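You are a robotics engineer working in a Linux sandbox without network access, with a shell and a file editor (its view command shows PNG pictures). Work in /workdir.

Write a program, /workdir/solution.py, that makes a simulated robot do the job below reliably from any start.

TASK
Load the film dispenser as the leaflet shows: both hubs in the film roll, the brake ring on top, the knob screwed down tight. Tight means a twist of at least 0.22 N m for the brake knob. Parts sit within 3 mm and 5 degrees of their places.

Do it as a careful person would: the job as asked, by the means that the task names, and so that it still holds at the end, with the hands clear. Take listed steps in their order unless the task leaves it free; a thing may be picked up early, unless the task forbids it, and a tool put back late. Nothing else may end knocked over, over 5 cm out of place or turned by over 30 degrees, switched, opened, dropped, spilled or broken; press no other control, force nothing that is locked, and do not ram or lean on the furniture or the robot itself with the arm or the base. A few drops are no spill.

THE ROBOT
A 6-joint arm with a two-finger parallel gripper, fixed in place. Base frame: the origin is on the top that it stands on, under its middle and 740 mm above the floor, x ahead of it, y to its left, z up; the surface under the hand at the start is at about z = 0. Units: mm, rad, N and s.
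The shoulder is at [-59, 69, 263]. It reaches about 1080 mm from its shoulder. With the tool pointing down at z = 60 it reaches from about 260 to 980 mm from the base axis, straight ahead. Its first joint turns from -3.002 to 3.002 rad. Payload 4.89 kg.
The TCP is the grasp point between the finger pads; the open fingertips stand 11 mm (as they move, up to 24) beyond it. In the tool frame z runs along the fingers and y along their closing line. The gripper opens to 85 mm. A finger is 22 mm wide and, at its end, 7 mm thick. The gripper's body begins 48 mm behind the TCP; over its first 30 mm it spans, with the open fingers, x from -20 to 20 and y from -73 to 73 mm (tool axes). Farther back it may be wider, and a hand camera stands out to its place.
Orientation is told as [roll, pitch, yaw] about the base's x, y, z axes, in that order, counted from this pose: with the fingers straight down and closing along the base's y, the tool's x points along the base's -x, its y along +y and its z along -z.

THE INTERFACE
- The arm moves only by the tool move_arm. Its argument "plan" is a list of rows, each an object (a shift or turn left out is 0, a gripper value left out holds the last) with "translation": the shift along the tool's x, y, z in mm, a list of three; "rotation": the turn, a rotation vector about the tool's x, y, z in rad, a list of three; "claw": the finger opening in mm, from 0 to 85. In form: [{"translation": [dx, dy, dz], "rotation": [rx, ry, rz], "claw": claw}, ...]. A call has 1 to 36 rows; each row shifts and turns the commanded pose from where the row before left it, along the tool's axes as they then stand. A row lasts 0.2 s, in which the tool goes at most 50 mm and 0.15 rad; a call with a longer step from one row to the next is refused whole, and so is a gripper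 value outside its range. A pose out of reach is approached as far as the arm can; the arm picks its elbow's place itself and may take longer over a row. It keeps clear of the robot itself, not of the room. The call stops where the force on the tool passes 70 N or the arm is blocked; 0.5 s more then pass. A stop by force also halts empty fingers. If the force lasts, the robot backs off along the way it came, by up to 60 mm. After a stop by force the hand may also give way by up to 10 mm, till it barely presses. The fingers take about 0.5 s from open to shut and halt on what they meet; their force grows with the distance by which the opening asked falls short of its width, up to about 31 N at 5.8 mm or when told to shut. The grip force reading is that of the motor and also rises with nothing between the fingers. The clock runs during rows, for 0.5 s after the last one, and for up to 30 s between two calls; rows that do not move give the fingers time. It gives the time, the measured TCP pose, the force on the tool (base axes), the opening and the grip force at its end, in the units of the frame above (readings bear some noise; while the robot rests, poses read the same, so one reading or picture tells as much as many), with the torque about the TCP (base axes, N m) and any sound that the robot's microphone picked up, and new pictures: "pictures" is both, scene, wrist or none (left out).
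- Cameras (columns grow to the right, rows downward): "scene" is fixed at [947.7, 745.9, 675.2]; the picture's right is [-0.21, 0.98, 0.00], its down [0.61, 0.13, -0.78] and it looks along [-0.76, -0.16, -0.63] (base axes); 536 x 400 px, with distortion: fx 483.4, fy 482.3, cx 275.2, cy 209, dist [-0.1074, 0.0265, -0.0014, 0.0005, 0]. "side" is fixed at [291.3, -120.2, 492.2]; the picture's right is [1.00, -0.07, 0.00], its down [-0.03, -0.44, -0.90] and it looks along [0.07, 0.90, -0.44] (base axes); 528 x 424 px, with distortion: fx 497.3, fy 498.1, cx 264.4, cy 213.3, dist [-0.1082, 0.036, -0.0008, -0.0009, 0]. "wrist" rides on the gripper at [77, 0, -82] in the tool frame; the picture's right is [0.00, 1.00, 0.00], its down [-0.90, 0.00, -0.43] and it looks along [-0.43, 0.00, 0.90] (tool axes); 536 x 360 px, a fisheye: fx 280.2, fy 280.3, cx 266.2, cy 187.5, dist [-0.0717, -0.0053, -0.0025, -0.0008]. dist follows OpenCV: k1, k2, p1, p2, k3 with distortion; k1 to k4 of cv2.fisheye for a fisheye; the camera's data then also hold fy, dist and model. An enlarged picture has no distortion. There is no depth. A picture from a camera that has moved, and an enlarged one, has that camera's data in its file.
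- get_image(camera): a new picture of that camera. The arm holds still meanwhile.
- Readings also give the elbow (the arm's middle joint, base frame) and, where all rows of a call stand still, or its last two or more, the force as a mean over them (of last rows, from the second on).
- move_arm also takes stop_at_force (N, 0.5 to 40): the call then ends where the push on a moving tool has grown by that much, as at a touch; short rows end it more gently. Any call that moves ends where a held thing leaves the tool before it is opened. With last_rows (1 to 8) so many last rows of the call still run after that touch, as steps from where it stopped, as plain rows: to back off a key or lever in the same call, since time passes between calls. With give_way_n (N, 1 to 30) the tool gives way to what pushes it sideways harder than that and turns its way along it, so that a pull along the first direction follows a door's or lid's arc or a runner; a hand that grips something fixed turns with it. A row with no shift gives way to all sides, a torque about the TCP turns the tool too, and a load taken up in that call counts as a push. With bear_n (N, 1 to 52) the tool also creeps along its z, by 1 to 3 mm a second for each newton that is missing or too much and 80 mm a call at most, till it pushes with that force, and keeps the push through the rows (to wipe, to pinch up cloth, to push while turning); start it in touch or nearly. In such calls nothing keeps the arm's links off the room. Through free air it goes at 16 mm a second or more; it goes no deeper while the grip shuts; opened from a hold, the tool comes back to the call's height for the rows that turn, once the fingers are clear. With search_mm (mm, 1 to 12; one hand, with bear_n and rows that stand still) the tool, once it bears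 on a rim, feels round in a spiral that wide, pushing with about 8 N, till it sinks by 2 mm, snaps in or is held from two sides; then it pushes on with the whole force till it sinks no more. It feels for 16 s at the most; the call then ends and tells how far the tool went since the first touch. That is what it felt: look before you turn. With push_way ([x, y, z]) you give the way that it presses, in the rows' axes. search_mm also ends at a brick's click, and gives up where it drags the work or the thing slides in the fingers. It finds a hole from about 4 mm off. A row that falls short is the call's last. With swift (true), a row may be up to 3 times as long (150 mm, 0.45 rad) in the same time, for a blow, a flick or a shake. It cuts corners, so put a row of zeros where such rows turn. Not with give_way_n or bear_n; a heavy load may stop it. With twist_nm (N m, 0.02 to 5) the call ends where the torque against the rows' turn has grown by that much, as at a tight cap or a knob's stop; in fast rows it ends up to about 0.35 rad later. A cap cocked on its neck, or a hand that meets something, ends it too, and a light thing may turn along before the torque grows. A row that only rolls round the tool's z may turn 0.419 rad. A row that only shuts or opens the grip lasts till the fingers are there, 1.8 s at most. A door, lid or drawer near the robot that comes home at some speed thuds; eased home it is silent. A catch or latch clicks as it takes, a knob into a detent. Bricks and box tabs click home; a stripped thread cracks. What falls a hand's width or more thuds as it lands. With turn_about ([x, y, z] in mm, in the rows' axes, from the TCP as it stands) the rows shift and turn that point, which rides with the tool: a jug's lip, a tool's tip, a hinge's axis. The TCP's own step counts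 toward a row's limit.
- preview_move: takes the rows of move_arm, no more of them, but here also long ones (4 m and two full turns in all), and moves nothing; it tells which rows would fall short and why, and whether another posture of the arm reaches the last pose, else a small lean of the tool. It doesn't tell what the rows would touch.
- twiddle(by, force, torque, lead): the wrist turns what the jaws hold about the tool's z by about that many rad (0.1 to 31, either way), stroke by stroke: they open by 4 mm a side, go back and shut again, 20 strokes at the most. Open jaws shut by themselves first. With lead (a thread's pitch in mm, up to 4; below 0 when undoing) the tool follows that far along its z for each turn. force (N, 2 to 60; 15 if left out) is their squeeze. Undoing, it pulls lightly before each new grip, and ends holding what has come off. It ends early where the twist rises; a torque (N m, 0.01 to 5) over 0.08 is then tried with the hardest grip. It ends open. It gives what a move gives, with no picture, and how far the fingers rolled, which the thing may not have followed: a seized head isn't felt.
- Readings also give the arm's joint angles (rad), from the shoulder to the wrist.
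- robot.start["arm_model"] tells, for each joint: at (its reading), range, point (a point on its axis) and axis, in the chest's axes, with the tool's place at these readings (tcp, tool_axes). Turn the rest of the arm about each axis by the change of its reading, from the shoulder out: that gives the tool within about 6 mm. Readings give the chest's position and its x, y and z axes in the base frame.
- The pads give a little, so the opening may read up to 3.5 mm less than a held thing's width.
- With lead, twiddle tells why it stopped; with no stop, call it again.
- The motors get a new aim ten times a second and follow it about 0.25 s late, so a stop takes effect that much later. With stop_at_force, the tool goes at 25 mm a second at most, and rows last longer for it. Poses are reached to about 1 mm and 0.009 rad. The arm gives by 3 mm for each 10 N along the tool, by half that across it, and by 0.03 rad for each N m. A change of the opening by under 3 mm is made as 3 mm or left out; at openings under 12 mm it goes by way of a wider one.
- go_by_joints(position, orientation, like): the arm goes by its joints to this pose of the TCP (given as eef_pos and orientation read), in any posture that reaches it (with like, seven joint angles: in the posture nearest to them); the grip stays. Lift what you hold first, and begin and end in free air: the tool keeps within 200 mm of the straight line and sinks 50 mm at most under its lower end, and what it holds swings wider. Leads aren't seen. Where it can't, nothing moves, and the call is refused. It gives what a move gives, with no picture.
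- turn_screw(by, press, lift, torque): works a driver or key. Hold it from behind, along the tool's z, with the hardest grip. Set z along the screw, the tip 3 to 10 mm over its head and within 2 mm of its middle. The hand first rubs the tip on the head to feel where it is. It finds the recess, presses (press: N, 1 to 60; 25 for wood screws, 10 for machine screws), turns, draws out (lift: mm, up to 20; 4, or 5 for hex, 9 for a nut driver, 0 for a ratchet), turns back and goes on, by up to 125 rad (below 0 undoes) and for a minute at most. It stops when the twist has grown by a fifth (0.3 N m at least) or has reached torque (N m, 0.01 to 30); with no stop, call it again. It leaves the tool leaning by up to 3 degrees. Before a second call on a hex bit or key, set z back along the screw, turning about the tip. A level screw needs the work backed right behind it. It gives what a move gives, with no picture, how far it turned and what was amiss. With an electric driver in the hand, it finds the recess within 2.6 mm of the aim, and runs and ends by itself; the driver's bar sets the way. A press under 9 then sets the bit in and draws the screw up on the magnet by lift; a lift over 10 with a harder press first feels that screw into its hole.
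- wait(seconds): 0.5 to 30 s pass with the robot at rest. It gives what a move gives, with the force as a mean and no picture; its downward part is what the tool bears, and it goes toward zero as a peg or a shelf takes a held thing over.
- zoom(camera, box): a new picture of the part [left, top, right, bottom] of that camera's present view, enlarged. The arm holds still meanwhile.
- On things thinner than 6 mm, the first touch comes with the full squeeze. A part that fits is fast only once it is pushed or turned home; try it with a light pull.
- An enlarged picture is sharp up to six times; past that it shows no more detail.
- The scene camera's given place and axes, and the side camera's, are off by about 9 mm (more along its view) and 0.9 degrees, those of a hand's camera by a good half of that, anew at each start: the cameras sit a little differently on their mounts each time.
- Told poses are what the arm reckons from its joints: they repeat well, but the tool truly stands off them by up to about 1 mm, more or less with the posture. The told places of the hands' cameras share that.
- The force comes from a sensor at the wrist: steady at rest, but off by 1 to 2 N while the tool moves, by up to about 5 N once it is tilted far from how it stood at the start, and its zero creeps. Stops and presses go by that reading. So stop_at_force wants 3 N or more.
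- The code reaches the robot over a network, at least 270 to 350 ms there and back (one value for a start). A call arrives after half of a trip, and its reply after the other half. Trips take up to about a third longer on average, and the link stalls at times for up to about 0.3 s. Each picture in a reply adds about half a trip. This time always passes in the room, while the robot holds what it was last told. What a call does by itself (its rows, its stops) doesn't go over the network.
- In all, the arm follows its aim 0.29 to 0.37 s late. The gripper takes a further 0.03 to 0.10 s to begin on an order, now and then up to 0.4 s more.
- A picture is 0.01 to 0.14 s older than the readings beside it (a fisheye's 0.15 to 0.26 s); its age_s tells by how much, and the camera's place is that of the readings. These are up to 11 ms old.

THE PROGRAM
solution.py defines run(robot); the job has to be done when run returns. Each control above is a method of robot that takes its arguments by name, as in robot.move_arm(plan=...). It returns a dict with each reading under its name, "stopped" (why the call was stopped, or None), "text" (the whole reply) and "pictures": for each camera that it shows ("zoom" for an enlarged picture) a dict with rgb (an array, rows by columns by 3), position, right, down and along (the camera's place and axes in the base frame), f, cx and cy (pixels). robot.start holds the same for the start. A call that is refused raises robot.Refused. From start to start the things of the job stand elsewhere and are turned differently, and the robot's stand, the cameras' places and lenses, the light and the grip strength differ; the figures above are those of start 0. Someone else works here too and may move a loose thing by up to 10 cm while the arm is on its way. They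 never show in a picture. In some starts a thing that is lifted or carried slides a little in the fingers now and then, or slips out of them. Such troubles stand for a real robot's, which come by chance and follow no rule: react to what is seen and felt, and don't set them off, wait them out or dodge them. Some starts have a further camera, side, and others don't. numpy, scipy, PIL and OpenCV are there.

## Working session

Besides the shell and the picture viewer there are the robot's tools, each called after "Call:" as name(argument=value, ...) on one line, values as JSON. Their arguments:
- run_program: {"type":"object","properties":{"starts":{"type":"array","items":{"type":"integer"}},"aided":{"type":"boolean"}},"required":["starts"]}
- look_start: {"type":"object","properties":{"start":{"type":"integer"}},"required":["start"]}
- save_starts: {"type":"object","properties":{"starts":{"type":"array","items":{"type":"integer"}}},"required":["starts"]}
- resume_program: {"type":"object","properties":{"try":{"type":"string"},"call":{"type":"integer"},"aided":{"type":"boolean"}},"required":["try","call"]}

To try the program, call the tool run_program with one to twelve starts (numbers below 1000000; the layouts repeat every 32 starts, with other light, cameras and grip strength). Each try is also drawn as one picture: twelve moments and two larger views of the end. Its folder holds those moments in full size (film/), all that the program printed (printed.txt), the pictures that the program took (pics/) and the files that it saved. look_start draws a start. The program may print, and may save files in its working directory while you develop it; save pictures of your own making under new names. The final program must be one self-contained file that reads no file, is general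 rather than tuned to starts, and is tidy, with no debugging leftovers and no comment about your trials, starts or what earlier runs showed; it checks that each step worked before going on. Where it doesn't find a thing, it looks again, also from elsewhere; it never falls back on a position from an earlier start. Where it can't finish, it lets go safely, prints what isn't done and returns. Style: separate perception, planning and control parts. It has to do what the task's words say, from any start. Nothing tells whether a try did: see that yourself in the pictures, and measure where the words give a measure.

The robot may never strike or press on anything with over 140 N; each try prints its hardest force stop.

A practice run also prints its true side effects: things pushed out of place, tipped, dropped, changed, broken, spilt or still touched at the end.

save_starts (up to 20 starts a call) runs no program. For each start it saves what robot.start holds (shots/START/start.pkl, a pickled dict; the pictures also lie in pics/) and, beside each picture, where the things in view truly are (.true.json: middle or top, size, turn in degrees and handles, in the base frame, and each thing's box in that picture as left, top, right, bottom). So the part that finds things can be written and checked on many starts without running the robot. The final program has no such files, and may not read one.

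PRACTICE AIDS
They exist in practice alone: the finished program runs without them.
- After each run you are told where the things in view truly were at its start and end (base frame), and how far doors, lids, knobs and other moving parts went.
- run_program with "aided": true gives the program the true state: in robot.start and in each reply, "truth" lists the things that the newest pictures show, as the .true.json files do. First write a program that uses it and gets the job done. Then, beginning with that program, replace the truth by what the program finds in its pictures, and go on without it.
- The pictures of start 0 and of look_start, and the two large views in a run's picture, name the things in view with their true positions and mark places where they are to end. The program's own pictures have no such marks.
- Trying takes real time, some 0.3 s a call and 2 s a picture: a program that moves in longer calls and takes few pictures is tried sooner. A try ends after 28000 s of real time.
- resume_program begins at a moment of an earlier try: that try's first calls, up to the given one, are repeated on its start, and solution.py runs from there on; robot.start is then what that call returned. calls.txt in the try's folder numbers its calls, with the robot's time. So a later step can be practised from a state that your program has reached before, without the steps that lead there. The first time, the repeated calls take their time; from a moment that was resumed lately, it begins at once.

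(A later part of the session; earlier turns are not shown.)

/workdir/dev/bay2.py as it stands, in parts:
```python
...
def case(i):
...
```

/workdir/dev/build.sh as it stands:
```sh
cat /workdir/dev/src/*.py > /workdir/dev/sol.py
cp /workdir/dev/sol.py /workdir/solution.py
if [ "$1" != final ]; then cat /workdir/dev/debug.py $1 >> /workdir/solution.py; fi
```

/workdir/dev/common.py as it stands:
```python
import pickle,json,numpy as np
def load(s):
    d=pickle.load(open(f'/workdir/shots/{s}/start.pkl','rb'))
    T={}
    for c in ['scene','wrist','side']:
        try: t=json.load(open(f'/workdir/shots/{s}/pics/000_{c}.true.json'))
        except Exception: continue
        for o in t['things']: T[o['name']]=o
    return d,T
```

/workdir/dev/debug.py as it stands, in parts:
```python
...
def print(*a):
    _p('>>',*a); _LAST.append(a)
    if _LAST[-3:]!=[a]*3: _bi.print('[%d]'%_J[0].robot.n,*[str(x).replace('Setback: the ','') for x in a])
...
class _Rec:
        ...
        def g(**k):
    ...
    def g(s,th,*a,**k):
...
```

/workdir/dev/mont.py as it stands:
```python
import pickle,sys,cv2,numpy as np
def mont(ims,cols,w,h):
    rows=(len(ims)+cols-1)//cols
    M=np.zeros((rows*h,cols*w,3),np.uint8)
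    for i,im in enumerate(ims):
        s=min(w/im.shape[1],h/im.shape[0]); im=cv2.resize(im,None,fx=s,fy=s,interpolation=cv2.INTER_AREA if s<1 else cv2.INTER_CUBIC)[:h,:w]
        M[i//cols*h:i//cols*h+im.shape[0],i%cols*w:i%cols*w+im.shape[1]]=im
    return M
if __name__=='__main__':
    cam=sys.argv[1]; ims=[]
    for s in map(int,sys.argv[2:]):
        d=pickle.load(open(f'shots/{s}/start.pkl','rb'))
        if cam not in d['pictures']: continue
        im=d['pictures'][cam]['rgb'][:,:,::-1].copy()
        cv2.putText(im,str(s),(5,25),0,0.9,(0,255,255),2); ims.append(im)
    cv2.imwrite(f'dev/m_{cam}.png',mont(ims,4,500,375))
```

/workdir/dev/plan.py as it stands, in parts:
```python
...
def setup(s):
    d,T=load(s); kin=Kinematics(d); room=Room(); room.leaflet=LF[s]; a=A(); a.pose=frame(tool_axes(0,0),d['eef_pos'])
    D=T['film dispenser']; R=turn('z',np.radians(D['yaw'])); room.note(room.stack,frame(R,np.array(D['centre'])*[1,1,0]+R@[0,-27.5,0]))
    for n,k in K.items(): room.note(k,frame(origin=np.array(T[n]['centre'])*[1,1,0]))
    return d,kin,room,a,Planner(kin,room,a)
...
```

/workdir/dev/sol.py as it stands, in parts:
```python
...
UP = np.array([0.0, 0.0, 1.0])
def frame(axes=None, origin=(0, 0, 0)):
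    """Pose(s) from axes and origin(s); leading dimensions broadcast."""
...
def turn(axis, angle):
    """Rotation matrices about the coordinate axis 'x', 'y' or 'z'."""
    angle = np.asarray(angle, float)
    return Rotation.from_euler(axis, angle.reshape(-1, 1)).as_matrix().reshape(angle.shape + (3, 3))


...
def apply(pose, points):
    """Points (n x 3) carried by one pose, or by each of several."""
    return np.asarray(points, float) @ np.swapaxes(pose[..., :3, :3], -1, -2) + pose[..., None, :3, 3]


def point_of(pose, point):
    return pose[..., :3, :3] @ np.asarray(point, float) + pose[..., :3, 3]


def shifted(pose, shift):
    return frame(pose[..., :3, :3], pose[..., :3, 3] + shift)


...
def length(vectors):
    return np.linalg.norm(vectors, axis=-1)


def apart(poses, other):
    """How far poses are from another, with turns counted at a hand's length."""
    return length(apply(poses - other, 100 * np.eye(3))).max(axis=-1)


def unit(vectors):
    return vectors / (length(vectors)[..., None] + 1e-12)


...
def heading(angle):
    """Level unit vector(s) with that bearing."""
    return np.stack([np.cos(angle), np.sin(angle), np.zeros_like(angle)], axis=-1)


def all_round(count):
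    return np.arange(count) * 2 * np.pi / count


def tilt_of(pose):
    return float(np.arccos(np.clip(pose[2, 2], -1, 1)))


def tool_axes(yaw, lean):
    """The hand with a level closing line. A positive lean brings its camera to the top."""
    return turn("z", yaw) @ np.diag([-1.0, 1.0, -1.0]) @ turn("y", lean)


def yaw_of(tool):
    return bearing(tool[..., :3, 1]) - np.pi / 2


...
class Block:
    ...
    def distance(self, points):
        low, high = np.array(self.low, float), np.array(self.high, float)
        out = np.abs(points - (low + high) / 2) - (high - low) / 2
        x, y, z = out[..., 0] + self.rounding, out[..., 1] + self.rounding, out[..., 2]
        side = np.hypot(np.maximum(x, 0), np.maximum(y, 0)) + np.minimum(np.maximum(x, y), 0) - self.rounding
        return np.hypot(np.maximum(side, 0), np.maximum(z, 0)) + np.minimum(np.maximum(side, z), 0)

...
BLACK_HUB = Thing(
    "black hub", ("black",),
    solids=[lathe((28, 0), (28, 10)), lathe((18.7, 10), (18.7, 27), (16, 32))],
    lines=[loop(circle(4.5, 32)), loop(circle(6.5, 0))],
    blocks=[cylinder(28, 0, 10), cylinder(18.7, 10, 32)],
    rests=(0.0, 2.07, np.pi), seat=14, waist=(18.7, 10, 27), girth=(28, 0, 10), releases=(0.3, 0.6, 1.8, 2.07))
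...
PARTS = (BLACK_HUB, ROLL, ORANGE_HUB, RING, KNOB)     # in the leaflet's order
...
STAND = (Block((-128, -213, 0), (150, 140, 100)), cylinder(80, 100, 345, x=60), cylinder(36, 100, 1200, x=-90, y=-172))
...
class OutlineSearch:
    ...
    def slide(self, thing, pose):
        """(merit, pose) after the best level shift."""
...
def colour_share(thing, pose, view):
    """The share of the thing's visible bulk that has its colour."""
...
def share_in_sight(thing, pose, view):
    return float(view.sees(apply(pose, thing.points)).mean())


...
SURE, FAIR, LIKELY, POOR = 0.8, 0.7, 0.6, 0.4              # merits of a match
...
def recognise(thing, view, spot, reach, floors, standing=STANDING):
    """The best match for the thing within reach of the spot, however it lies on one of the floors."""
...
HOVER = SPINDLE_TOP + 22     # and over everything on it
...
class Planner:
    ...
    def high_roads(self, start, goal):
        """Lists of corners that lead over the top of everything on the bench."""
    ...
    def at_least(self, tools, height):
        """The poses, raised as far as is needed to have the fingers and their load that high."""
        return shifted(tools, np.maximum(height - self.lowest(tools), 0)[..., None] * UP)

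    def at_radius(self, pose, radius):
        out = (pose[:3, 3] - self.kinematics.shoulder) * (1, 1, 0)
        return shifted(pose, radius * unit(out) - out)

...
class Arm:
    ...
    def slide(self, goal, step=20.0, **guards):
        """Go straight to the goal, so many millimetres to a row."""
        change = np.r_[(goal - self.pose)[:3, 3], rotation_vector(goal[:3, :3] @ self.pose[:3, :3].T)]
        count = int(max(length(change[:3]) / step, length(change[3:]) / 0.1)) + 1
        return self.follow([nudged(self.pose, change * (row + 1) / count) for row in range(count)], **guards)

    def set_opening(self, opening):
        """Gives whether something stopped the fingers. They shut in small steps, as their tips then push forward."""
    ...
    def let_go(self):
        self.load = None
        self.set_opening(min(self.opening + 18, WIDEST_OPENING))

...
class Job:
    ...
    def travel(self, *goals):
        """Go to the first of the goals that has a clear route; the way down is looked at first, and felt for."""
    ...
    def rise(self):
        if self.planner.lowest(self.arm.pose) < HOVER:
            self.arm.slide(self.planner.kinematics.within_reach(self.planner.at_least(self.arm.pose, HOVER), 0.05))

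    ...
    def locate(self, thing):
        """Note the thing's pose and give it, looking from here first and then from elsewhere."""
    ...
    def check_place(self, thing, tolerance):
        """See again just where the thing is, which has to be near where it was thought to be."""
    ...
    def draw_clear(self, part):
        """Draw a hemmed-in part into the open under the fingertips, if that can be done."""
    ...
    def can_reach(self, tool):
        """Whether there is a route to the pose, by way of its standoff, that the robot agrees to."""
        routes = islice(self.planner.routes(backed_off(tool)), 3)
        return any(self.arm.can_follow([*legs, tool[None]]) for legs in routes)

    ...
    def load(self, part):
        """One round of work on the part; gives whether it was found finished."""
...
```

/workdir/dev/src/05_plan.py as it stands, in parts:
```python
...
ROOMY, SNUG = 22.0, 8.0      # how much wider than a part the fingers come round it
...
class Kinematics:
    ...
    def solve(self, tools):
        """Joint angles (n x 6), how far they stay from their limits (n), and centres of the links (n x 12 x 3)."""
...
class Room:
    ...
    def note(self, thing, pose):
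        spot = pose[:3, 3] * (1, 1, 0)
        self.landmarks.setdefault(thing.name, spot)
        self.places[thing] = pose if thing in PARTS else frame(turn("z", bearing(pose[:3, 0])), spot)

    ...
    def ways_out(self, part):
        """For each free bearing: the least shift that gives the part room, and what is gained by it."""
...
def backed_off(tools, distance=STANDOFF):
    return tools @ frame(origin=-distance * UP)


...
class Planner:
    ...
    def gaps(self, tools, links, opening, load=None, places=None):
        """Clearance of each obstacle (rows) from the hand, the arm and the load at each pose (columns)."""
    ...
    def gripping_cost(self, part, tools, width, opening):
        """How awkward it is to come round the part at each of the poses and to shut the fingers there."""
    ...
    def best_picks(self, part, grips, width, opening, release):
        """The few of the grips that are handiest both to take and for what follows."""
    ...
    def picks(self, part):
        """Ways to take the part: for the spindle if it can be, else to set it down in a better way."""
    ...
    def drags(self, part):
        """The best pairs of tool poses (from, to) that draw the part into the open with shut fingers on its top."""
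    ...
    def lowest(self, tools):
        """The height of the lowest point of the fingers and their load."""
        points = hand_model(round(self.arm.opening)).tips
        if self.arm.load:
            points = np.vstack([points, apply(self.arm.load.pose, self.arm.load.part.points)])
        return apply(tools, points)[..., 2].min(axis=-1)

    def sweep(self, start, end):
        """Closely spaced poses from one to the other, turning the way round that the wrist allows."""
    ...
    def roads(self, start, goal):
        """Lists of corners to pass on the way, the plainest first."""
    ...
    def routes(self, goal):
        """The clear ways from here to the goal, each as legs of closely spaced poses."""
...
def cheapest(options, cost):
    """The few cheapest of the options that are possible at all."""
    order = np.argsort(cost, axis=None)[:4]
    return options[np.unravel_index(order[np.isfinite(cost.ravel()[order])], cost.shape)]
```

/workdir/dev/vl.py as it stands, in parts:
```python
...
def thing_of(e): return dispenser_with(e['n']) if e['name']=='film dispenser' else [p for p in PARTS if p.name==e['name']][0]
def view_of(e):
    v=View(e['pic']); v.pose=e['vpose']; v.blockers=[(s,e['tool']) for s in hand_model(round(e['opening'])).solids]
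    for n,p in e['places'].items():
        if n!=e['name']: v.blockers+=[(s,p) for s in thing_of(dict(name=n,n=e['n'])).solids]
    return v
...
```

```bash
cd /workdir && python - <<'E'
import sys; sys.path.insert(0,'dev'); from sub import sub
sub(5,'''    def best_picks(self, part, grips, width, opening, release):
        """The few of the grips that are handiest both to take and for what follows."""
''','''    def best_picks(self, part, grips, spins, width, opening, release):
        """The few of the grips, spun about the part's axis, that are handiest both to take and for what follows."""
''')
sub(5,'''        tools = pose @ frame(turn("z", all_round(24))) @ grips[:, None]
        cost = self.gripping_cost(part, tools, width, opening)
''','''        tools = pose @ frame(turn("z", spins)) @ grips[:, None]
        cost = self.gripping_cost(part, tools, width, opening)
''')
sub(5,'''        for spare, (grips, (radius, _, _), release) in product((ROOMY, SNUG), ways):
            yield from self.best_picks(part, grips, 2 * radius, 2 * radius + spare, release)
''','''        spin_counts = (2, 24) if abs(np.cos(tilt)) < 0.53 else (24,)     # on its side, a level closing line comes first
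        for count, spare, (grips, (radius, _, _), release) in product(spin_counts, (ROOMY, SNUG), ways):
            yield from self.best_picks(part, grips, all_round(count), 2 * radius, 2 * radius + spare, release)
''')
sub(5,'''        skin = apply(self.places[part], np.vstack(part.skins)) + 35 * UP      # raised, as the plate is no hindrance
        inward = unit(self.middle - self.places[part][:3, 3])
''','''        pose = self.places[part]
        skin = apply(pose, np.vstack(part.skins)) + 35 * UP      # raised, as the plate is no hindrance
        inward = (self.middle - pose[:3, 3]) / 35
''')
sub(5,'''                yield steps[best] * way, 3 * gaps[best] - 0.15 * steps[best] + 5 * way @ inward
''','''                rocking = 10 * abs(way @ pose[:3, 2])      # a part on its side rolls across its axis, but rocks along it
                yield steps[best] * way, 3 * gaps[best] - 0.15 * steps[best] + way @ inward - rocking
''')
sub(5,'''        return cheapest(np.vstack(strokes), np.hstack(costs))
''','''        return cheapest(np.vstack(strokes), np.hstack(costs), 30)
''')
sub(5,'''def cheapest(options, cost):''','''def cheapest(options, cost, count=4):''')
sub(5,'''np.argsort(cost, axis=None)[:4]''','''np.argsort(cost, axis=None)[:count]''')
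sub(6,'''        stroke = next((stroke for stroke in self.planner.drags(part) if self.can_reach(stroke[0])), None)
        if stroke is None:
            return
        start, end = stroke
        above = shifted(start, 6 * UP)
        self.arm.set_opening(0)
        self.travel(backed_off(above))
''','''        self.rise()
        self.arm.set_opening(0)
        stroke = next((stroke for stroke in self.planner.drags(part) if self.can_reach(stroke[0])), None)
        if stroke is None:
            return
        start, end = stroke
        above = shifted(start, 6 * UP)
        self.travel(backed_off(above))
        self.check_place(part, 4)
''')
E
cat > dev/bay3.py <<'E'
from bay2 import *
def two(i):
    part,tilt,xy,kin,room,arm,pl=case(i); arm.opening=0
    D=pl.drags(part); j=next((j for j,q in enumerate(D) if next(pl.routes(backed_off(q[0])),None) is not None),None)
    S=room.places[room.stack]; side=S[:3,0]*np.sign(xy[0]); out=unit((S[:3,3]-kin.shoulder)*(1,1,0))
    lf=point_of(np.linalg.inv(room.leaflet),room.places[part][:3,3])
    return f"{i} {part.name} {tilt:.1f} {xy} ways {len(list(room.ways_out(part)))} drags {len(D)} first {j} far {side@out:.1f} r {length((S[:3,3]-kin.shoulder)[:2]):.0f} leaflet {lf[:2].round()} toward {side@room.leaflet[:3,1]:.1f}"
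if __name__=='__main__':
    R=pickle.load(open('dev/bay.pkl','rb'))
    print('\n'.join(Pool(2).map(two,[r[0] for r in R if r[4]=='none'])))
E
export OMP_NUM_THREADS=1 OPENBLAS_NUM_THREADS=1; python dev/bay.py | head -12; python dev/bay3.py
```

```text
picks 16
[-73.91  30.61   0.  ] 31.4
[-50.   0.   0.] 36.4
[-18.48  -7.65   0.  ] 40.5
[-17.68 -17.68   0.  ] 41.0
[-11.48 -27.72   0.  ] 42.8
[ -0. -45.   0.] 44.2
[ 24.87 -60.05   0.  ] 39.0
[  0. -45.   0.] [ 0.86  0.36 -0.36] True
[  0. -45.   0.] [ 0.66  0.66 -0.36] True
[  0. -45.   0.] [ 0.36  0.86 -0.36] True
[  0. -45.   0.] [ 0.3   0.72 -0.62] True
19 orange hub 1.2 (27, 46) ways 5 drags 0 first None far 0.9 r 860 leaflet [220. -73.] toward -0.1
30 orange hub 3.1 (-34, 51) ways 7 drags 0 first None far 0.9 r 870 leaflet [ 154. -399.] toward 0.4
46 brake knob 0.7 (-19, 52) ways 5 drags 0 first None far 0.8 r 819 leaflet [  38. -194.] toward -0.1
47 brake ring 0.0 (-27, 60) ways 11 drags 0 first None far 0.9 r 870 leaflet [ 152. -411.] toward 0.4
50 brake ring 1.6 (8, 40) ways 7 drags 0 first None far -0.6 r 531 leaflet [  37. -121.] toward 0.8
51 brake knob 1.6 (-29, 60) ways 11 drags 30 first 7 far 0.8 r 510 leaflet [  44. -185.] toward -0.2
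72 brake knob 0.0 (-16, 49) ways 6 drags 0 first None far -0.8 r 498 leaflet [  -8. -315.] toward -0.8
79 brake knob 0.0 (-31, 44) ways 8 drags 0 first None far 0.9 r 870 leaflet [ 149. -394.] toward 0.4
92 brake ring 1.6 (-13, 35) ways 9 drags 0 first None far -0.1 r 853 leaflet [ 108. -135.] toward 0.9
100 brake knob 2.9 (11, 50) ways 4 drags 0 first None far 1.0 r 778 leaflet [   4. -168.] toward 0.1
107 brake ring 0.0 (-36, 40) ways 11 drags 0 first None far 0.9 r 870 leaflet [ 151. -389.] toward 0.4
120 brake knob 0.7 (-21, 54) ways 5 drags 0 first None far 1.0 r 860 leaflet [  41. -137.] toward 0.4
133 brake knob 0.0 (-12, 50) ways 5 drags 0 first None far 0.8 r 819 leaflet [  40. -186.] toward -0.1
```

```bash
cd /workdir && awk '/#136 /,/#380 /' runs/026_start531/debug.txt | grep -E '^(>>|PICK|SET|DRAW|THREAD|pick)|examine.*\[' | cut -c1-100 | head -70; echo; awk '/#55 /,/#150 /' runs/026_start417/debug.txt | grep -E '^(>>|PICK|SET|DRAW|THREAD|pick)|examine.*\[' | cut -c1-100
```

```text
>> Setback: the film roll left the fingers.
 examine film roll log 56 m 0.92 [603.8 -93.1 0.2] t0.1  0.2s
PICK_UP film roll
pick lean -0.00 roll -1.4 w 56 op 78.0 release None
THREAD film roll
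>> Setback: the film roll left the fingers.
 examine film roll log 63 m 0.90 [605.3 -97.4 29.1] t90.1  0.6s
PICK_UP film roll
pick lean -0.39 roll 1.2 w 56 op 78.0 release 0.0
SET_DOWN film roll
 examine film roll log 66 m 0.82 [ 511.2 -149.1 0.4] t0.0  0.2s
PICK_UP film roll
pick lean 0.00 roll 0.6 w 56 op 78.0 release None
THREAD film roll
>> Setback: the film roll left the fingers.
 examine film roll log 89 m 0.69 [525.9 -84.8 28.2] t89.8  1.4s
 examine film roll log 107 m 0.65 [426.5 -70.6 27.6] t91.1  1.0s
 examine film roll log 118 m 0.82 [426.8 -68.5 28.3] t90.3  0.6s
PICK_UP film roll
pick lean -0.39 roll -0.4 w 56 op 78.0 release 0.0
SET_DOWN film roll
 examine film roll log 121 m 0.85 [ 510.7 -150.3 -0. ] t0.0  0.1s
PICK_UP film roll
pick lean -0.00 roll -0.2 w 56 op 78.0 release None
THREAD film roll
PICK_UP orange hub
pick lean -0.00 roll 0.7 w 50 op 72.0 release None
THREAD orange hub
PICK_UP brake ring
pick lean -0.00 roll 2.4 w 36 op 58.0 release None
THREAD brake ring
PICK_UP brake knob
pick lean -0.00 roll 1.9 w 42 op 64.0 release None
THREAD brake knob
>> The dispenser is loaded and its knob is tight.
>> END t 904.6

>> Setback: the black hub left the fingers.
 examine black hub log 21 m 0.93 [ 375.5 -232. 43. ] t118.2  0.6s
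PICK_UP black hub
pick lean 0.16 roll -0.5 w 56 op 78.0 release 2.0637040985376696
SET_DOWN black hub
 examine black hub log 24 m 0.90 [ 284.1 -552.4 28.7] t118.6  0.6s
PICK_UP black hub
pick lean -0.76 roll -0.7 w 56 op 78.0 release 0.3
SET_DOWN black hub
 examine black hub log 27 m 0.98 [ 245.2 -444.3 -0.4] t0.0  0.2s
PICK_UP black hub
pick lean -0.67 roll 2.3 w 37.4 op 59.4 release None
pick lean -0.67 roll 2.0 w 37.4 op 59.4 release None
pick lean -0.75 roll 2.6 w 37.4 op 59.4 release None
pick lean -0.68 roll 2.5 w 37.4 op 59.4 release None
pick lean 0.00 roll 0.1 w 37.4 op 59.4 release 0.0
pick lean 0.00 roll -0.2 w 37.4 op 59.4 release 0.0
pick lean 0.00 roll 1.1 w 37.4 op 59.4 release 0.0
pick lean 0.00 roll -0.5 w 37.4 op 59.4 release 0.0
pick lean 0.00 roll 0.3 w 56 op 78.0 release 0.00014198785603816166
pick lean 0.00 roll 0.1 w 56 op 78.0 release 0.00014198785603816166
pick lean 0.00 roll 0.1 w 56 op 78.0 release 0.00014198785603816166
pick lean 0.00 roll -0.2 w 56 op 78.0 release 0.00014198785603816166
pick lean -0.67 roll 2.3 w 37.4 op 45.4 release None
pick lean -0.67 roll 2.0 w 37.4 op 45.4 release None
pick lean -0.75 roll 2.6 w 37.4 op 45.4 release None
pick lean -0.68 roll 2.5 w 37.4 op 45.4 release None
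pick lean 0.00 roll 0.1 w 37.4 op 45.4 release 0.0
pick lean 0.00 roll -0.2 w 37.4 op 45.4 release 0.0
pick lean 0.00 roll 1.1 w 37.4 op 45.4 release 0.0
pick lean 0.00 roll -0.5 w 37.4 op 45.4 release 0.0
pick lean 0.00 roll 0.3 w 56 op 64.0 release 0.00014198785603816166
pick lean 0.00 roll 0.1 w 56 op 64.0 release 0.00014198785603816166
pick lean 0.00 roll 0.1 w 56 op 64.0 release 0.00014198785603816166
pick lean 0.00 roll -0.2 w 56 op 64.0 release 0.00014198785603816166
DRAW_CLEAR black hub
 examine black hub log 35 m 1.00 [ -26.1 -389.6 -0.2] t0.0  0.2s
>> Setback: the fingers could not get round the black hub.
PICK_UP black hub
pick lean -0.75 roll 2.3 w 37.4 op 59.4 release None
 examine brake knob log 37 m 0.92 [ 89.7 -424. 0.1] t0.0  0.4s
>> Setback: the brake knob was not where it had been seen.
PICK_UP black hub
pick lean -0.75 roll 2.3 w 37.4 op 59.4 release None
THREAD black hub
PICK_UP film roll
pick lean 0.00 roll 1.4 w 56 op 78.0 release None
THREAD film roll
>> Setback: the film roll left the fingers.
 examine film roll log 50 m 0.83 [ 341.1 -547.3 28.1] t90.2  0.7s
PICK_UP film roll
pick lean 0.65 roll -0.1 w 56 op 78.0 release 0.0
SET_DOWN film roll
 examine film roll log 56 m 0.85 [ 179.2 -509.9 -0.2] t0.1  0.2s
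PICK_UP film roll
pick lean -0.00 roll 2.1 w 56 op 78.0 release None
THREAD film roll
PICK_UP orange hub
pick lean -0.00 roll 1.3 w 50 op 72.0 release None
THREAD orange hub
>> Setback: the orange hub left the fingers.
 examine orange hub log 69 m 0.97 [ 226.7 -443.2 -0.5] t0.0  0.1s
PICK_UP orange hub
pick lean -0.00 roll 1.3 w 50 op 72.0 release None
THREAD orange hub
PICK_UP brake ring
pick lean 0.07 roll -0.7 w 36 op 58.0 release None
THREAD brake ring
PICK_UP brake knob
pick lean -0.00 roll 0.9 w 42 op 64.0 release None
THREAD brake knob
>> Setback: the brake knob left the fingers.
 examine brake knob log 87 m 0.88 [ 192.5 -401.4 -0.3] t0.0  0.4s
PICK_UP brake knob
pick lean 0.00 roll -0.6 w 42 op 64.0 release None
THREAD brake knob
>> The dispenser is loaded and its knob is tight.
>> END t 841.2
```

```bash
cd /workdir && awk '/log 24 /,/log 37 /' runs/026_start417/debug.txt | grep -v '^pick' | cut -c1-190; grep -n -i preview runs/026_start417/calls.txt | sed -n '1,3p' | cut -c1-200; sed -n '100,128p' runs/026_start417/calls.txt | cut -c1-160
```

```text
 examine black hub log 24 m 0.90 [ 284.1 -552.4 28.7] t118.6  0.6s
PICK_UP black hub
#87 move 1 t136 [ 284.2 -552.4 98. ] F [0.0, -0.1, -0.3] Tz -0.01 w 78.0 g 0.1
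#90 move 21 t142 [ 243.6 -511.7 73.1] F [-0.1, -1.1, 1.2] Tz 0.11 w 78.0 g 0.0
 confirm black hub log 25 m 0.93 [ 284.4 -553.1 28.6] t119.3 moved [ 0.3 -0.8 -0.1] 0.2s
#92 move 1 t144 [ 243.4 -511.8 73.1] F [0.2, -1.8, 2.3] Tz 0.14 w 78.0 g 0.0
#93 move 12 t147 [ 270.7 -539.2 33. ] F [-0.1, -0.7, 1.5] Tz 0.07 w 78.0 g 0.1
 confirm black hub log 26 m 0.95 [ 284. -552.7 28.9] t118.4 moved [-0.4 0.5 0.3] 0.2s
#95 move 10 t151 [ 270.6 -539.2 33.1] F [0.2, -0.4, 1.4] Tz 0.03 w 54.9 g 34.9
#96 move 3 t153 [ 270.7 -538.8 68.3] F [0.1, -0.5, 0.4] Tz 0.04 w 54.9 g 35.5
SET_DOWN black hub
#98 move 19 t158 [ 231.3 -458.8 68.7] F [-1.0, 1.1, -0.2] Tz -0.14 w 54.9 g 35.1
#100 move 1 t160 [ 231.8 -457.9 61.7] F [-1.0, 0.8, -0.2] Tz -0.11 w 54.9 g 34.6
#101 move 16 t164 [ 231.7 -458.2 25.6] F [-1.4, 1.0, 0.6] Tz -0.18 w 54.9 g 34.7 stopped in row 16 FORCE
let_go foot -6.3
#102 move 1 t165 [ 231.7 -458.1 25.6] F [-1.5, 0.9, 0.2] Tz -0.15 w 72.8 g 0.1
#103 move 3 t167 [ 199.3 -490.4 55.4] F [-0.9, 0.8, -0.4] Tz -0.1 w 72.8 g 0.1
#104 wait 0 t169 [ 199.3 -490.5 55.4] F [-0.8, 0.8, -0.5] Tz -0.1 w 72.8 g 0.1
LOCATE black hub
spots wrist 11 [[244.0, -448.0, 16.0], [166.0, -154.0, 16.0], [-26.0, -388.0, 16.0]]
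 examine black hub log 27 m 0.98 [ 245.2 -444.3 -0.4] t0.0  0.2s
PICK_UP black hub
DRAW_CLEAR black hub
#108 move 22 t197 [ 199.3 -490.5 55.1] F [-1.0, 0.7, -0.5] Tz -0.11 w 0.0 g 28.8
#111 move 19 t202 [ 241.6 -452.9 117.8] F [-0.3, 0.4, -0.5] Tz -0.01 w 0.0 g 28.8
#112 move 12 t206 [ 247.5 -440.1 62.9] F [0.1, 0.1, 1.0] Tz 0.01 w 0.0 g 29.0
#113 move 20 t208 [ 247.1 -440.2 57.8] F [-0.2, -0.1, 0.4] Tz 0.01 w 0.0 g 28.6 stopped in row 9 FORCE
#114 move 1 t209 [ 247.1 -440.2 57.4] F [-0.4, 0.2, 2.6] Tz 0.01 w 0.0 g 25.3
#115 move 6 t212 [ 229. -447.4 57.3] F [1.0, 1.3, 3.6] Tz 0.03 w 0.0 g 25.4
#116 move 1 t213 [ 228.4 -447.4 64.2] F [-0.1, 0.1, -0.7] Tz -0.01 w 0.0 g 25.3
#117 move 6 t215 [ 223. -460.1 117.8] F [-0.2, -0.2, -0.2] Tz 0.01 w 0.0 g 25.4
LOCATE black hub
spots wrist 12 [[550.0, -952.0, 16.0]]
 examine black hub log 28 m 0.12 None  0.9s
#121 move 10 t220 [ 263. -376.3 263.4] F [-0.1, -1.0, 0.2] Tz 0.0 w 0.0 g 26.4
spots wrist 13 [[232.0, -490.0, 16.0]]
 examine black hub log 29 m 0.64 None  0.9s
 examine black hub log 30 m 0.52 None  1.1s
#125 move 1 t225 [ 263. -376.4 263.4] F [-0.1, -0.8, 0.0] Tz 0.0 w 85.3 g 0.1 heard: thud
#127 move 17 t230 [ 244.9 -282.7 263.7] F [-0.4, -0.5, 0.5] Tz 0.01 w 85.3 g 0.1
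spots wrist 14 [[514.0, -1066.0, 16.0], [-14.0, -706.0, 16.0], [64.0, -826.0, 16.0]]
 examine black hub log 31 m 0.39 None  1.0s
 examine black hub log 32 m 0.51 None  1.6s
 examine black hub log 33 m 0.09 None  1.0s
 examine black hub log 34 m 0.00 None  0.8s
spots scene 15 [[-38.0, -394.0, 16.0], [484.0, -88.0, 16.0], [448.0, 104.0, 16.0]]
#135 move 10 t241 [ 45.4 -393.6 262.3] F [0.2, -0.4, 0.0] Tz -0.06 w 85.3 g 0.0
spots wrist 16 [[-26.0, -388.0, 16.0], [-152.0, -652.0, 16.0], [256.0, -1048.0, 16.0]]
 examine black hub log 35 m 1.00 [ -26.1 -389.6 -0.2] t0.0  0.2s
>> Setback: the fingers could not get round the black hub.
PICK_UP black hub
#139 move 8 t246 [ 45.4 -393.6 262.1] F [0.3, -0.8, -0.1] Tz -0.08 w 59.3 g 0.1
#141 move 36 t254 [ 63.7 -470.1 168.8] F [-0.7, 0.5, -0.3] Tz -0.01 w 59.3 g 0.1
#142 move 2 t256 [ 63.3 -470.4 157.3] F [-0.8, 0.2, 0.2] Tz -0.04 w 59.3 g 0.1
 confirm brake knob log 36 m 0.14 None  0.2s
LOCATE brake knob
spots wrist 17 [[88.0, -424.0, 16.0]]
 examine brake knob log 37 m 0.92 [ 89.7 -424. 0.1] t0.0  0.4s
5:5 4.6 s preview_move
8:8 11.6 s preview_move
11:11 15.5 s preview_move
100 159.6 s move_arm
101 163.9 s move_arm
102 165.3 s move_arm
103 166.8 s move_arm
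104 168.6 s wait
105 169.0 s get_image
106 169.5 s zoom
107 191.3 s preview_move
108 196.6 s move_arm
109 197.0 s preview_move
110 197.3 s get_image
111 202.2 s move_arm
112 205.6 s move_arm
113 208.3 s move_arm
114 209.4 s move_arm
115 211.6 s move_arm
116 212.7 s move_arm
117 214.9 s move_arm
118 215.2 s get_image
119 215.8 s zoom
120 217.2 s preview_move
121 220.1 s move_arm
122 220.4 s get_image
123 221.0 s zoom
124 222.4 s zoom
125 225.2 s move_arm
126 225.6 s preview_move
127 229.9 s move_arm
128 230.3 s get_image
```

```bash
cd /workdir && awk '/log 66 /,/log 118 /' runs/026_start531/debug.txt | awk '/left the fingers/,0' | cut -c1-130 | head -120 | grep -v '^#'
```

```text
>> Setback: the film roll left the fingers.
INSPECT_SPINDLE film roll
 confirm film dispenser log 70 m 0.93 [587.5 32.5 -0.2] t0.0 moved [-0.1 0.2 -0.2] 0.2s
 on_spindle film roll log 72 m 0.18 None  0.8s
LOCATE film roll
spots wrist 21 [[496.0, -58.0, 50.0], [556.0, 62.0, 100.0], [478.0, 8.0, 100.0]]
 examine film roll log 73 m 0.49 None  1.2s
 examine film roll log 74 m 0.45 None  1.7s
 examine film roll log 75 m 0.44 None  1.0s
spots wrist 22 [[466.0, -76.0, 50.0], [580.0, 2.0, 100.0], [946.0, -214.0, 100.0]]
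 examine film roll log 76 m 0.45 None  1.1s
 examine film roll log 77 m 0.48 None  1.8s
 examine film roll log 78 m 0.52 None  1.5s
 examine film roll log 79 m 0.32 None  1.1s
spots scene 23 [[490.0, -94.0, 50.0], [658.0, 8.0, 100.0], [940.0, -394.0, 100.0]]
spots wrist 24 [[466.0, -88.0, 50.0], [928.0, -316.0, 100.0], [544.0, -16.0, 100.0]]
 examine film roll log 80 m 0.51 None  1.5s
 examine film roll log 81 m 0.51 None  1.4s
 examine film roll log 82 m 0.28 None  0.7s
 examine film roll log 83 m 0.41 None  1.6s
spots wrist 25 [[466.0, -76.0, 50.0], [982.0, -298.0, 100.0], [586.0, 2.0, 100.0]]
 examine film roll log 84 m 0.46 None  1.2s
 examine film roll log 85 m 0.57 None  1.5s
 examine film roll log 86 m 0.28 None  0.8s
 examine film roll log 87 m 0.56 None  1.5s
spots side 26 [[466.0, -82.0, 50.0], [688.0, 32.0, 100.0], [562.0, 2.0, 100.0]]
spots wrist 27 [[484.0, -82.0, 50.0], [922.0, -304.0, 100.0], [538.0, -16.0, 100.0]]
 examine film roll log 88 m 0.63 None  1.4s
 examine film roll log 89 m 0.69 [525.9 -84.8 28.2] t89.8  1.4s
 examine film roll log 90 m 0.30 None  0.8s
 examine film roll log 91 m 0.37 None  1.6s
 examine film roll log 92 m 0.57 None  1.7s
spots wrist 28 [[472.0, -70.0, 50.0], [598.0, 2.0, 100.0], [382.0, 146.0, 100.0]]
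 examine film roll log 93 m 0.52 None  1.1s
 examine film roll log 94 m 0.50 None  1.6s
 examine film roll log 95 m 0.51 None  1.6s
 examine film roll log 96 m 0.59 None  1.0s
spots wrist 29 [[478.0, -88.0, 50.0], [118.0, -190.0, 100.0], [328.0, 104.0, 100.0]]
 examine film roll log 97 m 0.60 None  1.2s
 examine film roll log 98 m 0.21 None  1.3s
 examine film roll log 99 m 0.52 None  0.8s
 examine film roll log 100 m 0.00 None  0.6s
spots wrist 30 [[484.0, -100.0, 50.0], [382.0, 80.0, 100.0], [256.0, -196.0, 100.0]]
 examine film roll log 101 m 0.55 None  1.2s
 examine film roll log 102 m 0.10 None  1.4s
 examine film roll log 103 m 0.56 None  0.6s
 examine film roll log 104 m 0.24 None  1.0s
spots wrist 31 [[508.0, -46.0, 50.0], [460.0, -40.0, 50.0], [598.0, 68.0, 100.0]]
 examine film roll log 105 m 0.47 None  1.2s
 examine film roll log 106 m 0.41 None  1.7s
 examine film roll log 107 m 0.65 [426.5 -70.6 27.6] t91.1  1.0s
 examine film roll log 108 m 0.49 None  1.4s
 examine film roll log 109 m 0.43 None  1.5s
spots scene 32 [[490.0, -88.0, 50.0], [940.0, -382.0, 100.0], [352.0, -148.0, 100.0]]
spots wrist 33 [[460.0, -64.0, 50.0], [958.0, -244.0, 100.0], [574.0, 38.0, 100.0]]
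 examine film roll log 110 m 0.55 None  1.2s
 examine film roll log 111 m 0.65 None  1.3s
 examine film roll log 112 m 0.23 None  1.1s
 examine film roll log 113 m 0.46 None  1.4s
spots wrist 34 [[760.0, -202.0, 100.0], [856.0, -208.0, 100.0], [472.0, -184.0, 100.0]]
 examine film roll log 114 m 0.24 None  1.0s
 examine film roll log 115 m 0.63 None  1.3s
 examine film roll log 116 m 0.20 None  1.2s
 examine film roll log 117 m 0.25 None  1.1s
spots side 35 [[598.0, -4.0, 100.0], [-326.0, 14.0, 50.0], [760.0, -190.0, 100.0]]
spots wrist 36 [[460.0, -52.0, 50.0], [586.0, 56.0, 100.0], [526.0, 206.0, 100.0]]
 examine film roll log 118 m 0.82 [426.8 -68.5 28.3] t90.3  0.6s
```

```bash
cd /workdir && export OMP_NUM_THREADS=1 OPENBLAS_NUM_THREADS=1; bash dev/build.sh; ls runs/*/log.pkl | tr '\n' ' '; cat > dev/r417.py <<'E'
import sys; sys.path.insert(0,'dev')
from plan import *
L=pickle.load(open('runs/026_start417/log.pkl','rb')); e=L[27]
d,kin,room,arm,pl=setup(417%32); room.places.clear(); room.landmarks.clear()
R=turn('z',np.radians(-91)); room.leaflet=frame(R,np.array([508,-391,0])+R@[0,-96.5,0])
N={p.name:p for p in PARTS}; N['film dispenser']=room.stack
for n,p in e['places'].items(): room.note(N[n],p)
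room.note(BLACK_HUB,e['pose']); arm.pose=e['tool']; arm.opening=e['opening']
print(arm.pose, kin.solve(arm.pose[None])[:2], kin.ranges)
p=next(pl.picks(BLACK_HUB)); goal=backed_off(p.tool); start=arm.pose
for corners in islice(pl.roads(start,goal),0,40,3):
    legs = [pl.sweep(a, b) for a, b in pairwise([start, *corners, goal]) if apart(a, b) > 0.5 or b is goal]
    tools = np.concatenate([start[None]] + legs); joints, spare, links = kin.solve(tools)
    gaps = np.vstack([pl.gaps(tools, links, arm.opening, arm.load), pl.lowest(tools)])
    bad=np.flatnonzero(~(gaps.min(axis=1) > np.minimum(gaps[:, [0, -1]].min(axis=1), 17) - 2))
    print([len(l) for l in legs],'spare',spare.min().round(2),spare.argmin(),'jump',np.abs(np.diff(joints[:, 5])).max().round(2),[(b,gaps[b,0].round(),gaps[b].min().round(),gaps[b].argmin()) for b in bad])
E
python dev/r417.py
```

```text
runs/004_start10/log.pkl runs/006_start4/log.pkl runs/007_start27/log.pkl runs/010_start13/log.pkl runs/010_start5/log.pkl runs/012_start19/log.pkl runs/012_start22/log.pkl runs/012_start23/log.pkl runs/013_start23/log.pkl runs/014_start25/log.pkl runs/014_start6/log.pkl runs/015_start31/log.pkl runs/019_start33/log.pkl runs/019_start37/log.pkl runs/019_start43/log.pkl runs/020_start8024/log.pkl runs/025_start707/log.pkl runs/025_start909/log.pkl runs/026_start228/log.pkl runs/026_start329/log.pkl runs/026_start720/log.pkl Traceback (most recent call last):
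  File "/workdir/dev/r417.py", line 3, in <module>
    L=pickle.load(open('runs/026_start417/log.pkl','rb')); e=L[27]
                  ~~~~^^^^^^^^^^^^^^^^^^^^^^^^^^^^^^^^^^
FileNotFoundError: [Errno 2] No such file or directory: 'runs/026_start417/log.pkl'
```

```bash
cd /workdir && export OMP_NUM_THREADS=1 OPENBLAS_NUM_THREADS=1; cat > dev/r417.py <<'E'
import sys; sys.path.insert(0,'dev')
from plan import *
d,kin,room,arm,pl=setup(417%32); room.places.clear(); room.landmarks.clear()
R=turn('z',np.radians(-91)); room.leaflet=frame(R,np.array([508,-391,0])+R@[0,-96.5,0])
room.note(room.stack,frame(turn('z',np.radians(165)),(325,-243,0)))
for p,xy in zip(PARTS,[(245,-444),(244,-717),(118,-733),(114,-344),(109,-413)]): room.note(p,frame(origin=(*xy,0)))
for yaw,lean in product((np.pi/4,-3*np.pi/4),(1,-1)):
  A=tool_axes(yaw,lean)
  if A[0,2]<0: continue
  arm.pose=start=frame(A,(199.3,-490.5,55.4)); arm.opening=72.8
  print(lean,A[:,2], kin.solve(arm.pose[None])[:2], kin.ranges.T)
  p=next(pl.picks(BLACK_HUB)); goal=backed_off(p.tool); print('route',next(pl.routes(goal),None) is not None)
  for corners in islice(pl.roads(start,goal),0,40,6):
    legs = [pl.sweep(a, b) for a, b in pairwise([start, *corners, goal]) if apart(a, b) > 0.5 or b is goal]
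    tools = np.concatenate([start[None]] + legs); joints, spare, links = kin.solve(tools)
    gaps = np.vstack([pl.gaps(tools, links, arm.opening, arm.load), pl.lowest(tools)])
    bad=np.flatnonzero(~(gaps.min(axis=1) > np.minimum(gaps[:, [0, -1]].min(axis=1), 17) - 2))
    print([len(l) for l in legs],'spare',spare.min().round(2),spare.argmin(),'jump',np.abs(np.diff(joints[:, 5])).max().round(2),np.array([(b,gaps[b,0].round(),gaps[b].min().round(),gaps[b].argmin()) for b in bad]).tolist())
E
python dev/r417.py
```

```text
-1 [ 0.6   0.6  -0.54] (array([[-1.79,  0.79,  1.63,  1.51,  1.1 , -2.81]]), array([0.24])) [[-2.97 -1.66  0.03 -1.15 -2.97 -3.05]
 [ 2.97  1.95  2.86  4.76  2.97  3.05]]
route False
[13, 94, 11] spare 0.24 12 jump 0.08 [[4.0, 51.0, -4.0, 25.0]]
[13, 94, 11] spare 0.24 13 jump 0.08 [[4.0, 51.0, -4.0, 44.0]]
[22, 94, 20] spare 0.24 22 jump 0.08 [[4.0, 51.0, -4.0, 53.0]]
[26, 94, 25] spare 0.24 24 jump 0.08 [[4.0, 51.0, 1.0, 47.0]]
[27, 94, 25] spare 0.24 27 jump 0.08 [[4.0, 51.0, -4.0, 58.0]]
[5, 11, 94, 6, 10] spare 0.2 16 jump 0.08 [[4.0, 51.0, -15.0, 27.0], [5.0, 329.0, 13.0, 116.0]]
1 [ 0.6   0.6  -0.54] (array([[-1.79,  0.79,  1.63,  1.51,  1.1 ,  0.33]]), array([1.16])) [[-2.97 -1.66  0.03 -1.15 -2.97 -3.05]
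 [ 2.97  1.95  2.86  4.76  2.97  3.05]]
route False
[13, 44, 11] spare 0.67 66 jump 0.05 [[4.0, 51.0, 12.0, 15.0]]
[13, 44, 11] spare 0.67 68 jump 0.05 [[4.0, 51.0, 10.0, 15.0]]
[22, 44, 20] spare 0.67 86 jump 0.05 [[4.0, 51.0, 10.0, 18.0]]
[26, 44, 25] spare 0.67 78 jump 0.05 [[4.0, 51.0, 11.0, 18.0]]
[27, 44, 25] spare 0.67 96 jump 0.05 [[4.0, 51.0, 10.0, 18.0]]
[5, 11, 44, 6, 10] spare 0.59 66 jump 0.05 [[4.0, 51.0, -1.0, 18.0], [5.0, 329.0, 13.0, 66.0]]
```

```bash
cd /workdir && export OMP_NUM_THREADS=1 OPENBLAS_NUM_THREADS=1; python - <<'E'
import sys; sys.path.insert(0,'dev'); from sub import sub
sub(5,'''                yield [ends[0], self.at_radius(way[len(way) // 2], radius), ends[1]]
''','''                yield [ends[0], self.at_radius(way[len(way) // 2], radius), ends[1]]
            plumb = [self.at_least(frame(tool_axes(yaw_of(end), 0.0), end[:3, 3]), height) for end in ends]
            yield [ends[0], *map(self.kinematics.within_reach, plumb), ends[1]]
''')
sub(5,'islice(self.high_roads(low[-1], goal), 4)','islice(self.high_roads(low[-1], goal), 5)')
sub(5,'islice(self.high_roads(first, last), 4)','islice(self.high_roads(first, last), 5)')
sub(6,'''        self.rise()
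        self.arm.set_opening(0)
        stroke =''','''        self.arm.set_opening(0)
        stroke =''')
sub(6,'''        self.arm.slide(backed_off(self.arm.pose), 10)
        self.arm.missed.append(start)
''','''        self.arm.slide(backed_off(self.arm.pose), 10)
        self.arm.let_go()      # in case the part clings to the shut tips
        self.arm.missed.append(start)
''')
sub(6,'''        if pick is None:
            self.draw_clear(part)
            self.locate(part)
            raise Setback''','''        if pick is None:
            if self.is_high(self.arm.pose):
                self.draw_clear(part)
                self.locate(part)
            else:
                self.rise()
            raise Setback''')
sub(6,'''        low = self.planner.lowest(goal) < HOVER - 10
''','''        low = not self.is_high(goal)
''')
sub(6,'''        if not self.arm.load and self.planner.lowest(self.arm.pose) > HOVER - 10:
''','''        if not self.arm.load and self.is_high(self.arm.pose):
''')
sub(6,'''    # ---- moving about

''','''    # ---- moving about

    def is_high(self, tool):
        return self.planner.lowest(tool) > HOVER - 10

''')
E
python dev/r417.py | grep route; bash dev/build.sh
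cat > dev/yaws.py <<'E'
import sys,pickle,glob,os,time; sys.path.insert(0,'dev')
from vl import *
import sol
from multiprocessing import Pool
C=[]
for f in sorted(glob.glob('runs/*/log.pkl')):
    for e in pickle.load(open(f,'rb')):
        if isinstance(e,dict) and 'places' in e and e.get('kind')=='examine' and e['name']!='film dispenser' and e['merit']>.8 and .5<tilt_of(e['pose'])<2.6:
            v=view_of(e); th=thing_of(e)
            if colour_share(th,e['pose'],v)>.3 and share_in_sight(th,e['pose'],v)>.7: C.append((f,e))
def one(i):
    f,e=C[i]; th=thing_of(e); v=view_of(e); out=[]
    for N in (16,24,36):
        ok=0; t=time.process_time()
        for k in range(5):
            def att(thing,tilts):
                for tilt in tilts:
                    lying = 0 < tilt < np.pi
                    spins = np.arange(0, thing.period - 0.01, np.pi / 6 if lying else np.pi / 12) if thing.period else [0.0]
                    for yaw, spin in product(all_round(N)+k/5*2*np.pi/N if lying else [0.0], spins):
                        yield turn("z", yaw) @ turn("y", tilt) @ turn("z", spin)
            sol.attitudes=att; c=point_of(e['pose'],th.middle)
            r=sol.recognise(th,v,c+12*heading(k*1.3),45,(0.,14.) if apply(e['pose'],th.points)[:,2].min()>7 else (0.,))
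            ok+=r.merit>FAIR and length(point_of(r.pose,th.middle)-c)<4
        out.append(f'{ok} ({(time.process_time()-t)/5:.1f}s)')
    return f"{f.split('/')[1]} {e['name']} {np.degrees(tilt_of(e['pose'])):.0f} m{e['merit']:.2f} {out}"
print(len(C)); print('\n'.join(Pool(2).map(one,range(len(C)))))
E
timeout 560 python dev/yaws.py
```

```text
route False
route False
1
010_start13 brake knob 38 m0.87 ['5 (0.8s)', '5 (0.9s)', '5 (1.0s)']
```

```bash
cd /workdir && export OMP_NUM_THREADS=1 OPENBLAS_NUM_THREADS=1; sed -i 's/islice(pl.roads(start,goal),0,40,6)/islice(pl.roads(start,goal),3,40,8)/' dev/r417.py; python dev/r417.py | grep -v '2.97'; python - <<'E'
import sys; sys.path.insert(0,'dev')
from plan import *
d,kin,room,arm,pl=setup(1); print(kin.shoulder)
for z in (55,100,150,210,300):
  for lean in(1,0):
    j,s,l=kin.solve(frame(tool_axes(-3*np.pi/4,lean),(199,-490,z))[None]); g=STAND[2].distance(l[0])-kin.LINK_RADII; print(z,lean,j[0],g.min().round(),g.argmin(),l[0][g.argmin()])
E
```

```text
route False
[13, 23, 94, 16, 11] spare 0.24 12 jump 0.05 [[4.0, 51.0, 14.0, 15.0]]
[13, 23, 94, 16, 11] spare 0.24 13 jump 0.05 [[4.0, 51.0, 11.0, 14.0]]
[22, 23, 94, 16, 20] spare 0.24 22 jump 0.05 [[4.0, 51.0, 10.0, 18.0]]
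[26, 23, 94, 16, 25] spare 0.24 24 jump 0.05 [[4.0, 51.0, 11.0, 18.0]]
[27, 23, 94, 16, 25] spare 0.24 27 jump 0.05 [[4.0, 51.0, 10.0, 18.0]]
route False
[13, 23, 24, 16, 11] spare 0.67 85 jump 0.05 [[4.0, 51.0, 14.0, 15.0]]
[13, 23, 24, 16, 11] spare 0.67 87 jump 0.05 [[4.0, 51.0, 11.0, 14.0]]
[22, 23, 24, 16, 20] spare 0.67 105 jump 0.05 [[4.0, 51.0, 10.0, 18.0]]
[26, 23, 24, 16, 25] spare 0.67 97 jump 0.05 [[4.0, 51.0, 11.0, 18.0]]
[27, 23, 24, 16, 25] spare 0.67 115 jump 0.05 [[4.0, 51.0, 10.0, 18.0]]
[ 60.1  -0.1 263. ]
55 1 [-1.79  0.79  1.64  1.51  1.1   0.33] 51.0 8 [  -6.2  -295.09  561.69]
55 0 [-1.56  0.49  2.14  2.63  1.57  0.8 ] 56.0 8 [  62.09 -198.93  638.62]
100 1 [-1.79  0.71  1.63  1.42  1.1   0.33] 36.0 8 [  -0.95 -271.74  584.12]
100 0 [-1.56  0.38  2.12  2.51  1.57  0.8 ] 54.0 8 [  61.68 -158.43  657.41]
150 1 [-1.79  0.64  1.61  1.32  1.1   0.33] 23.0 8 [   4.72 -246.52  604.82]
150 0 [-1.56  0.28  2.09  2.37  1.57  0.8 ] 61.0 7 [  61.72 -162.38  625.12]
210 1 [-1.79  0.56  1.56  1.2   1.1   0.33] 13.0 8 [  10.96 -218.77  624.11]
210 0 [-1.56  0.17  2.02  2.2   1.57  0.8 ] 67.0 7 [  61.36 -126.49  643.36]
300 1 [-1.79  0.46  1.45  0.99  1.1   0.33] 11.0 8 [  18.4  -185.67  643.07]
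300 0 [-1.56  0.06  1.89  1.95  1.57  0.8 ] 77.0 6 [  61.58 -148.51  638.79]
```

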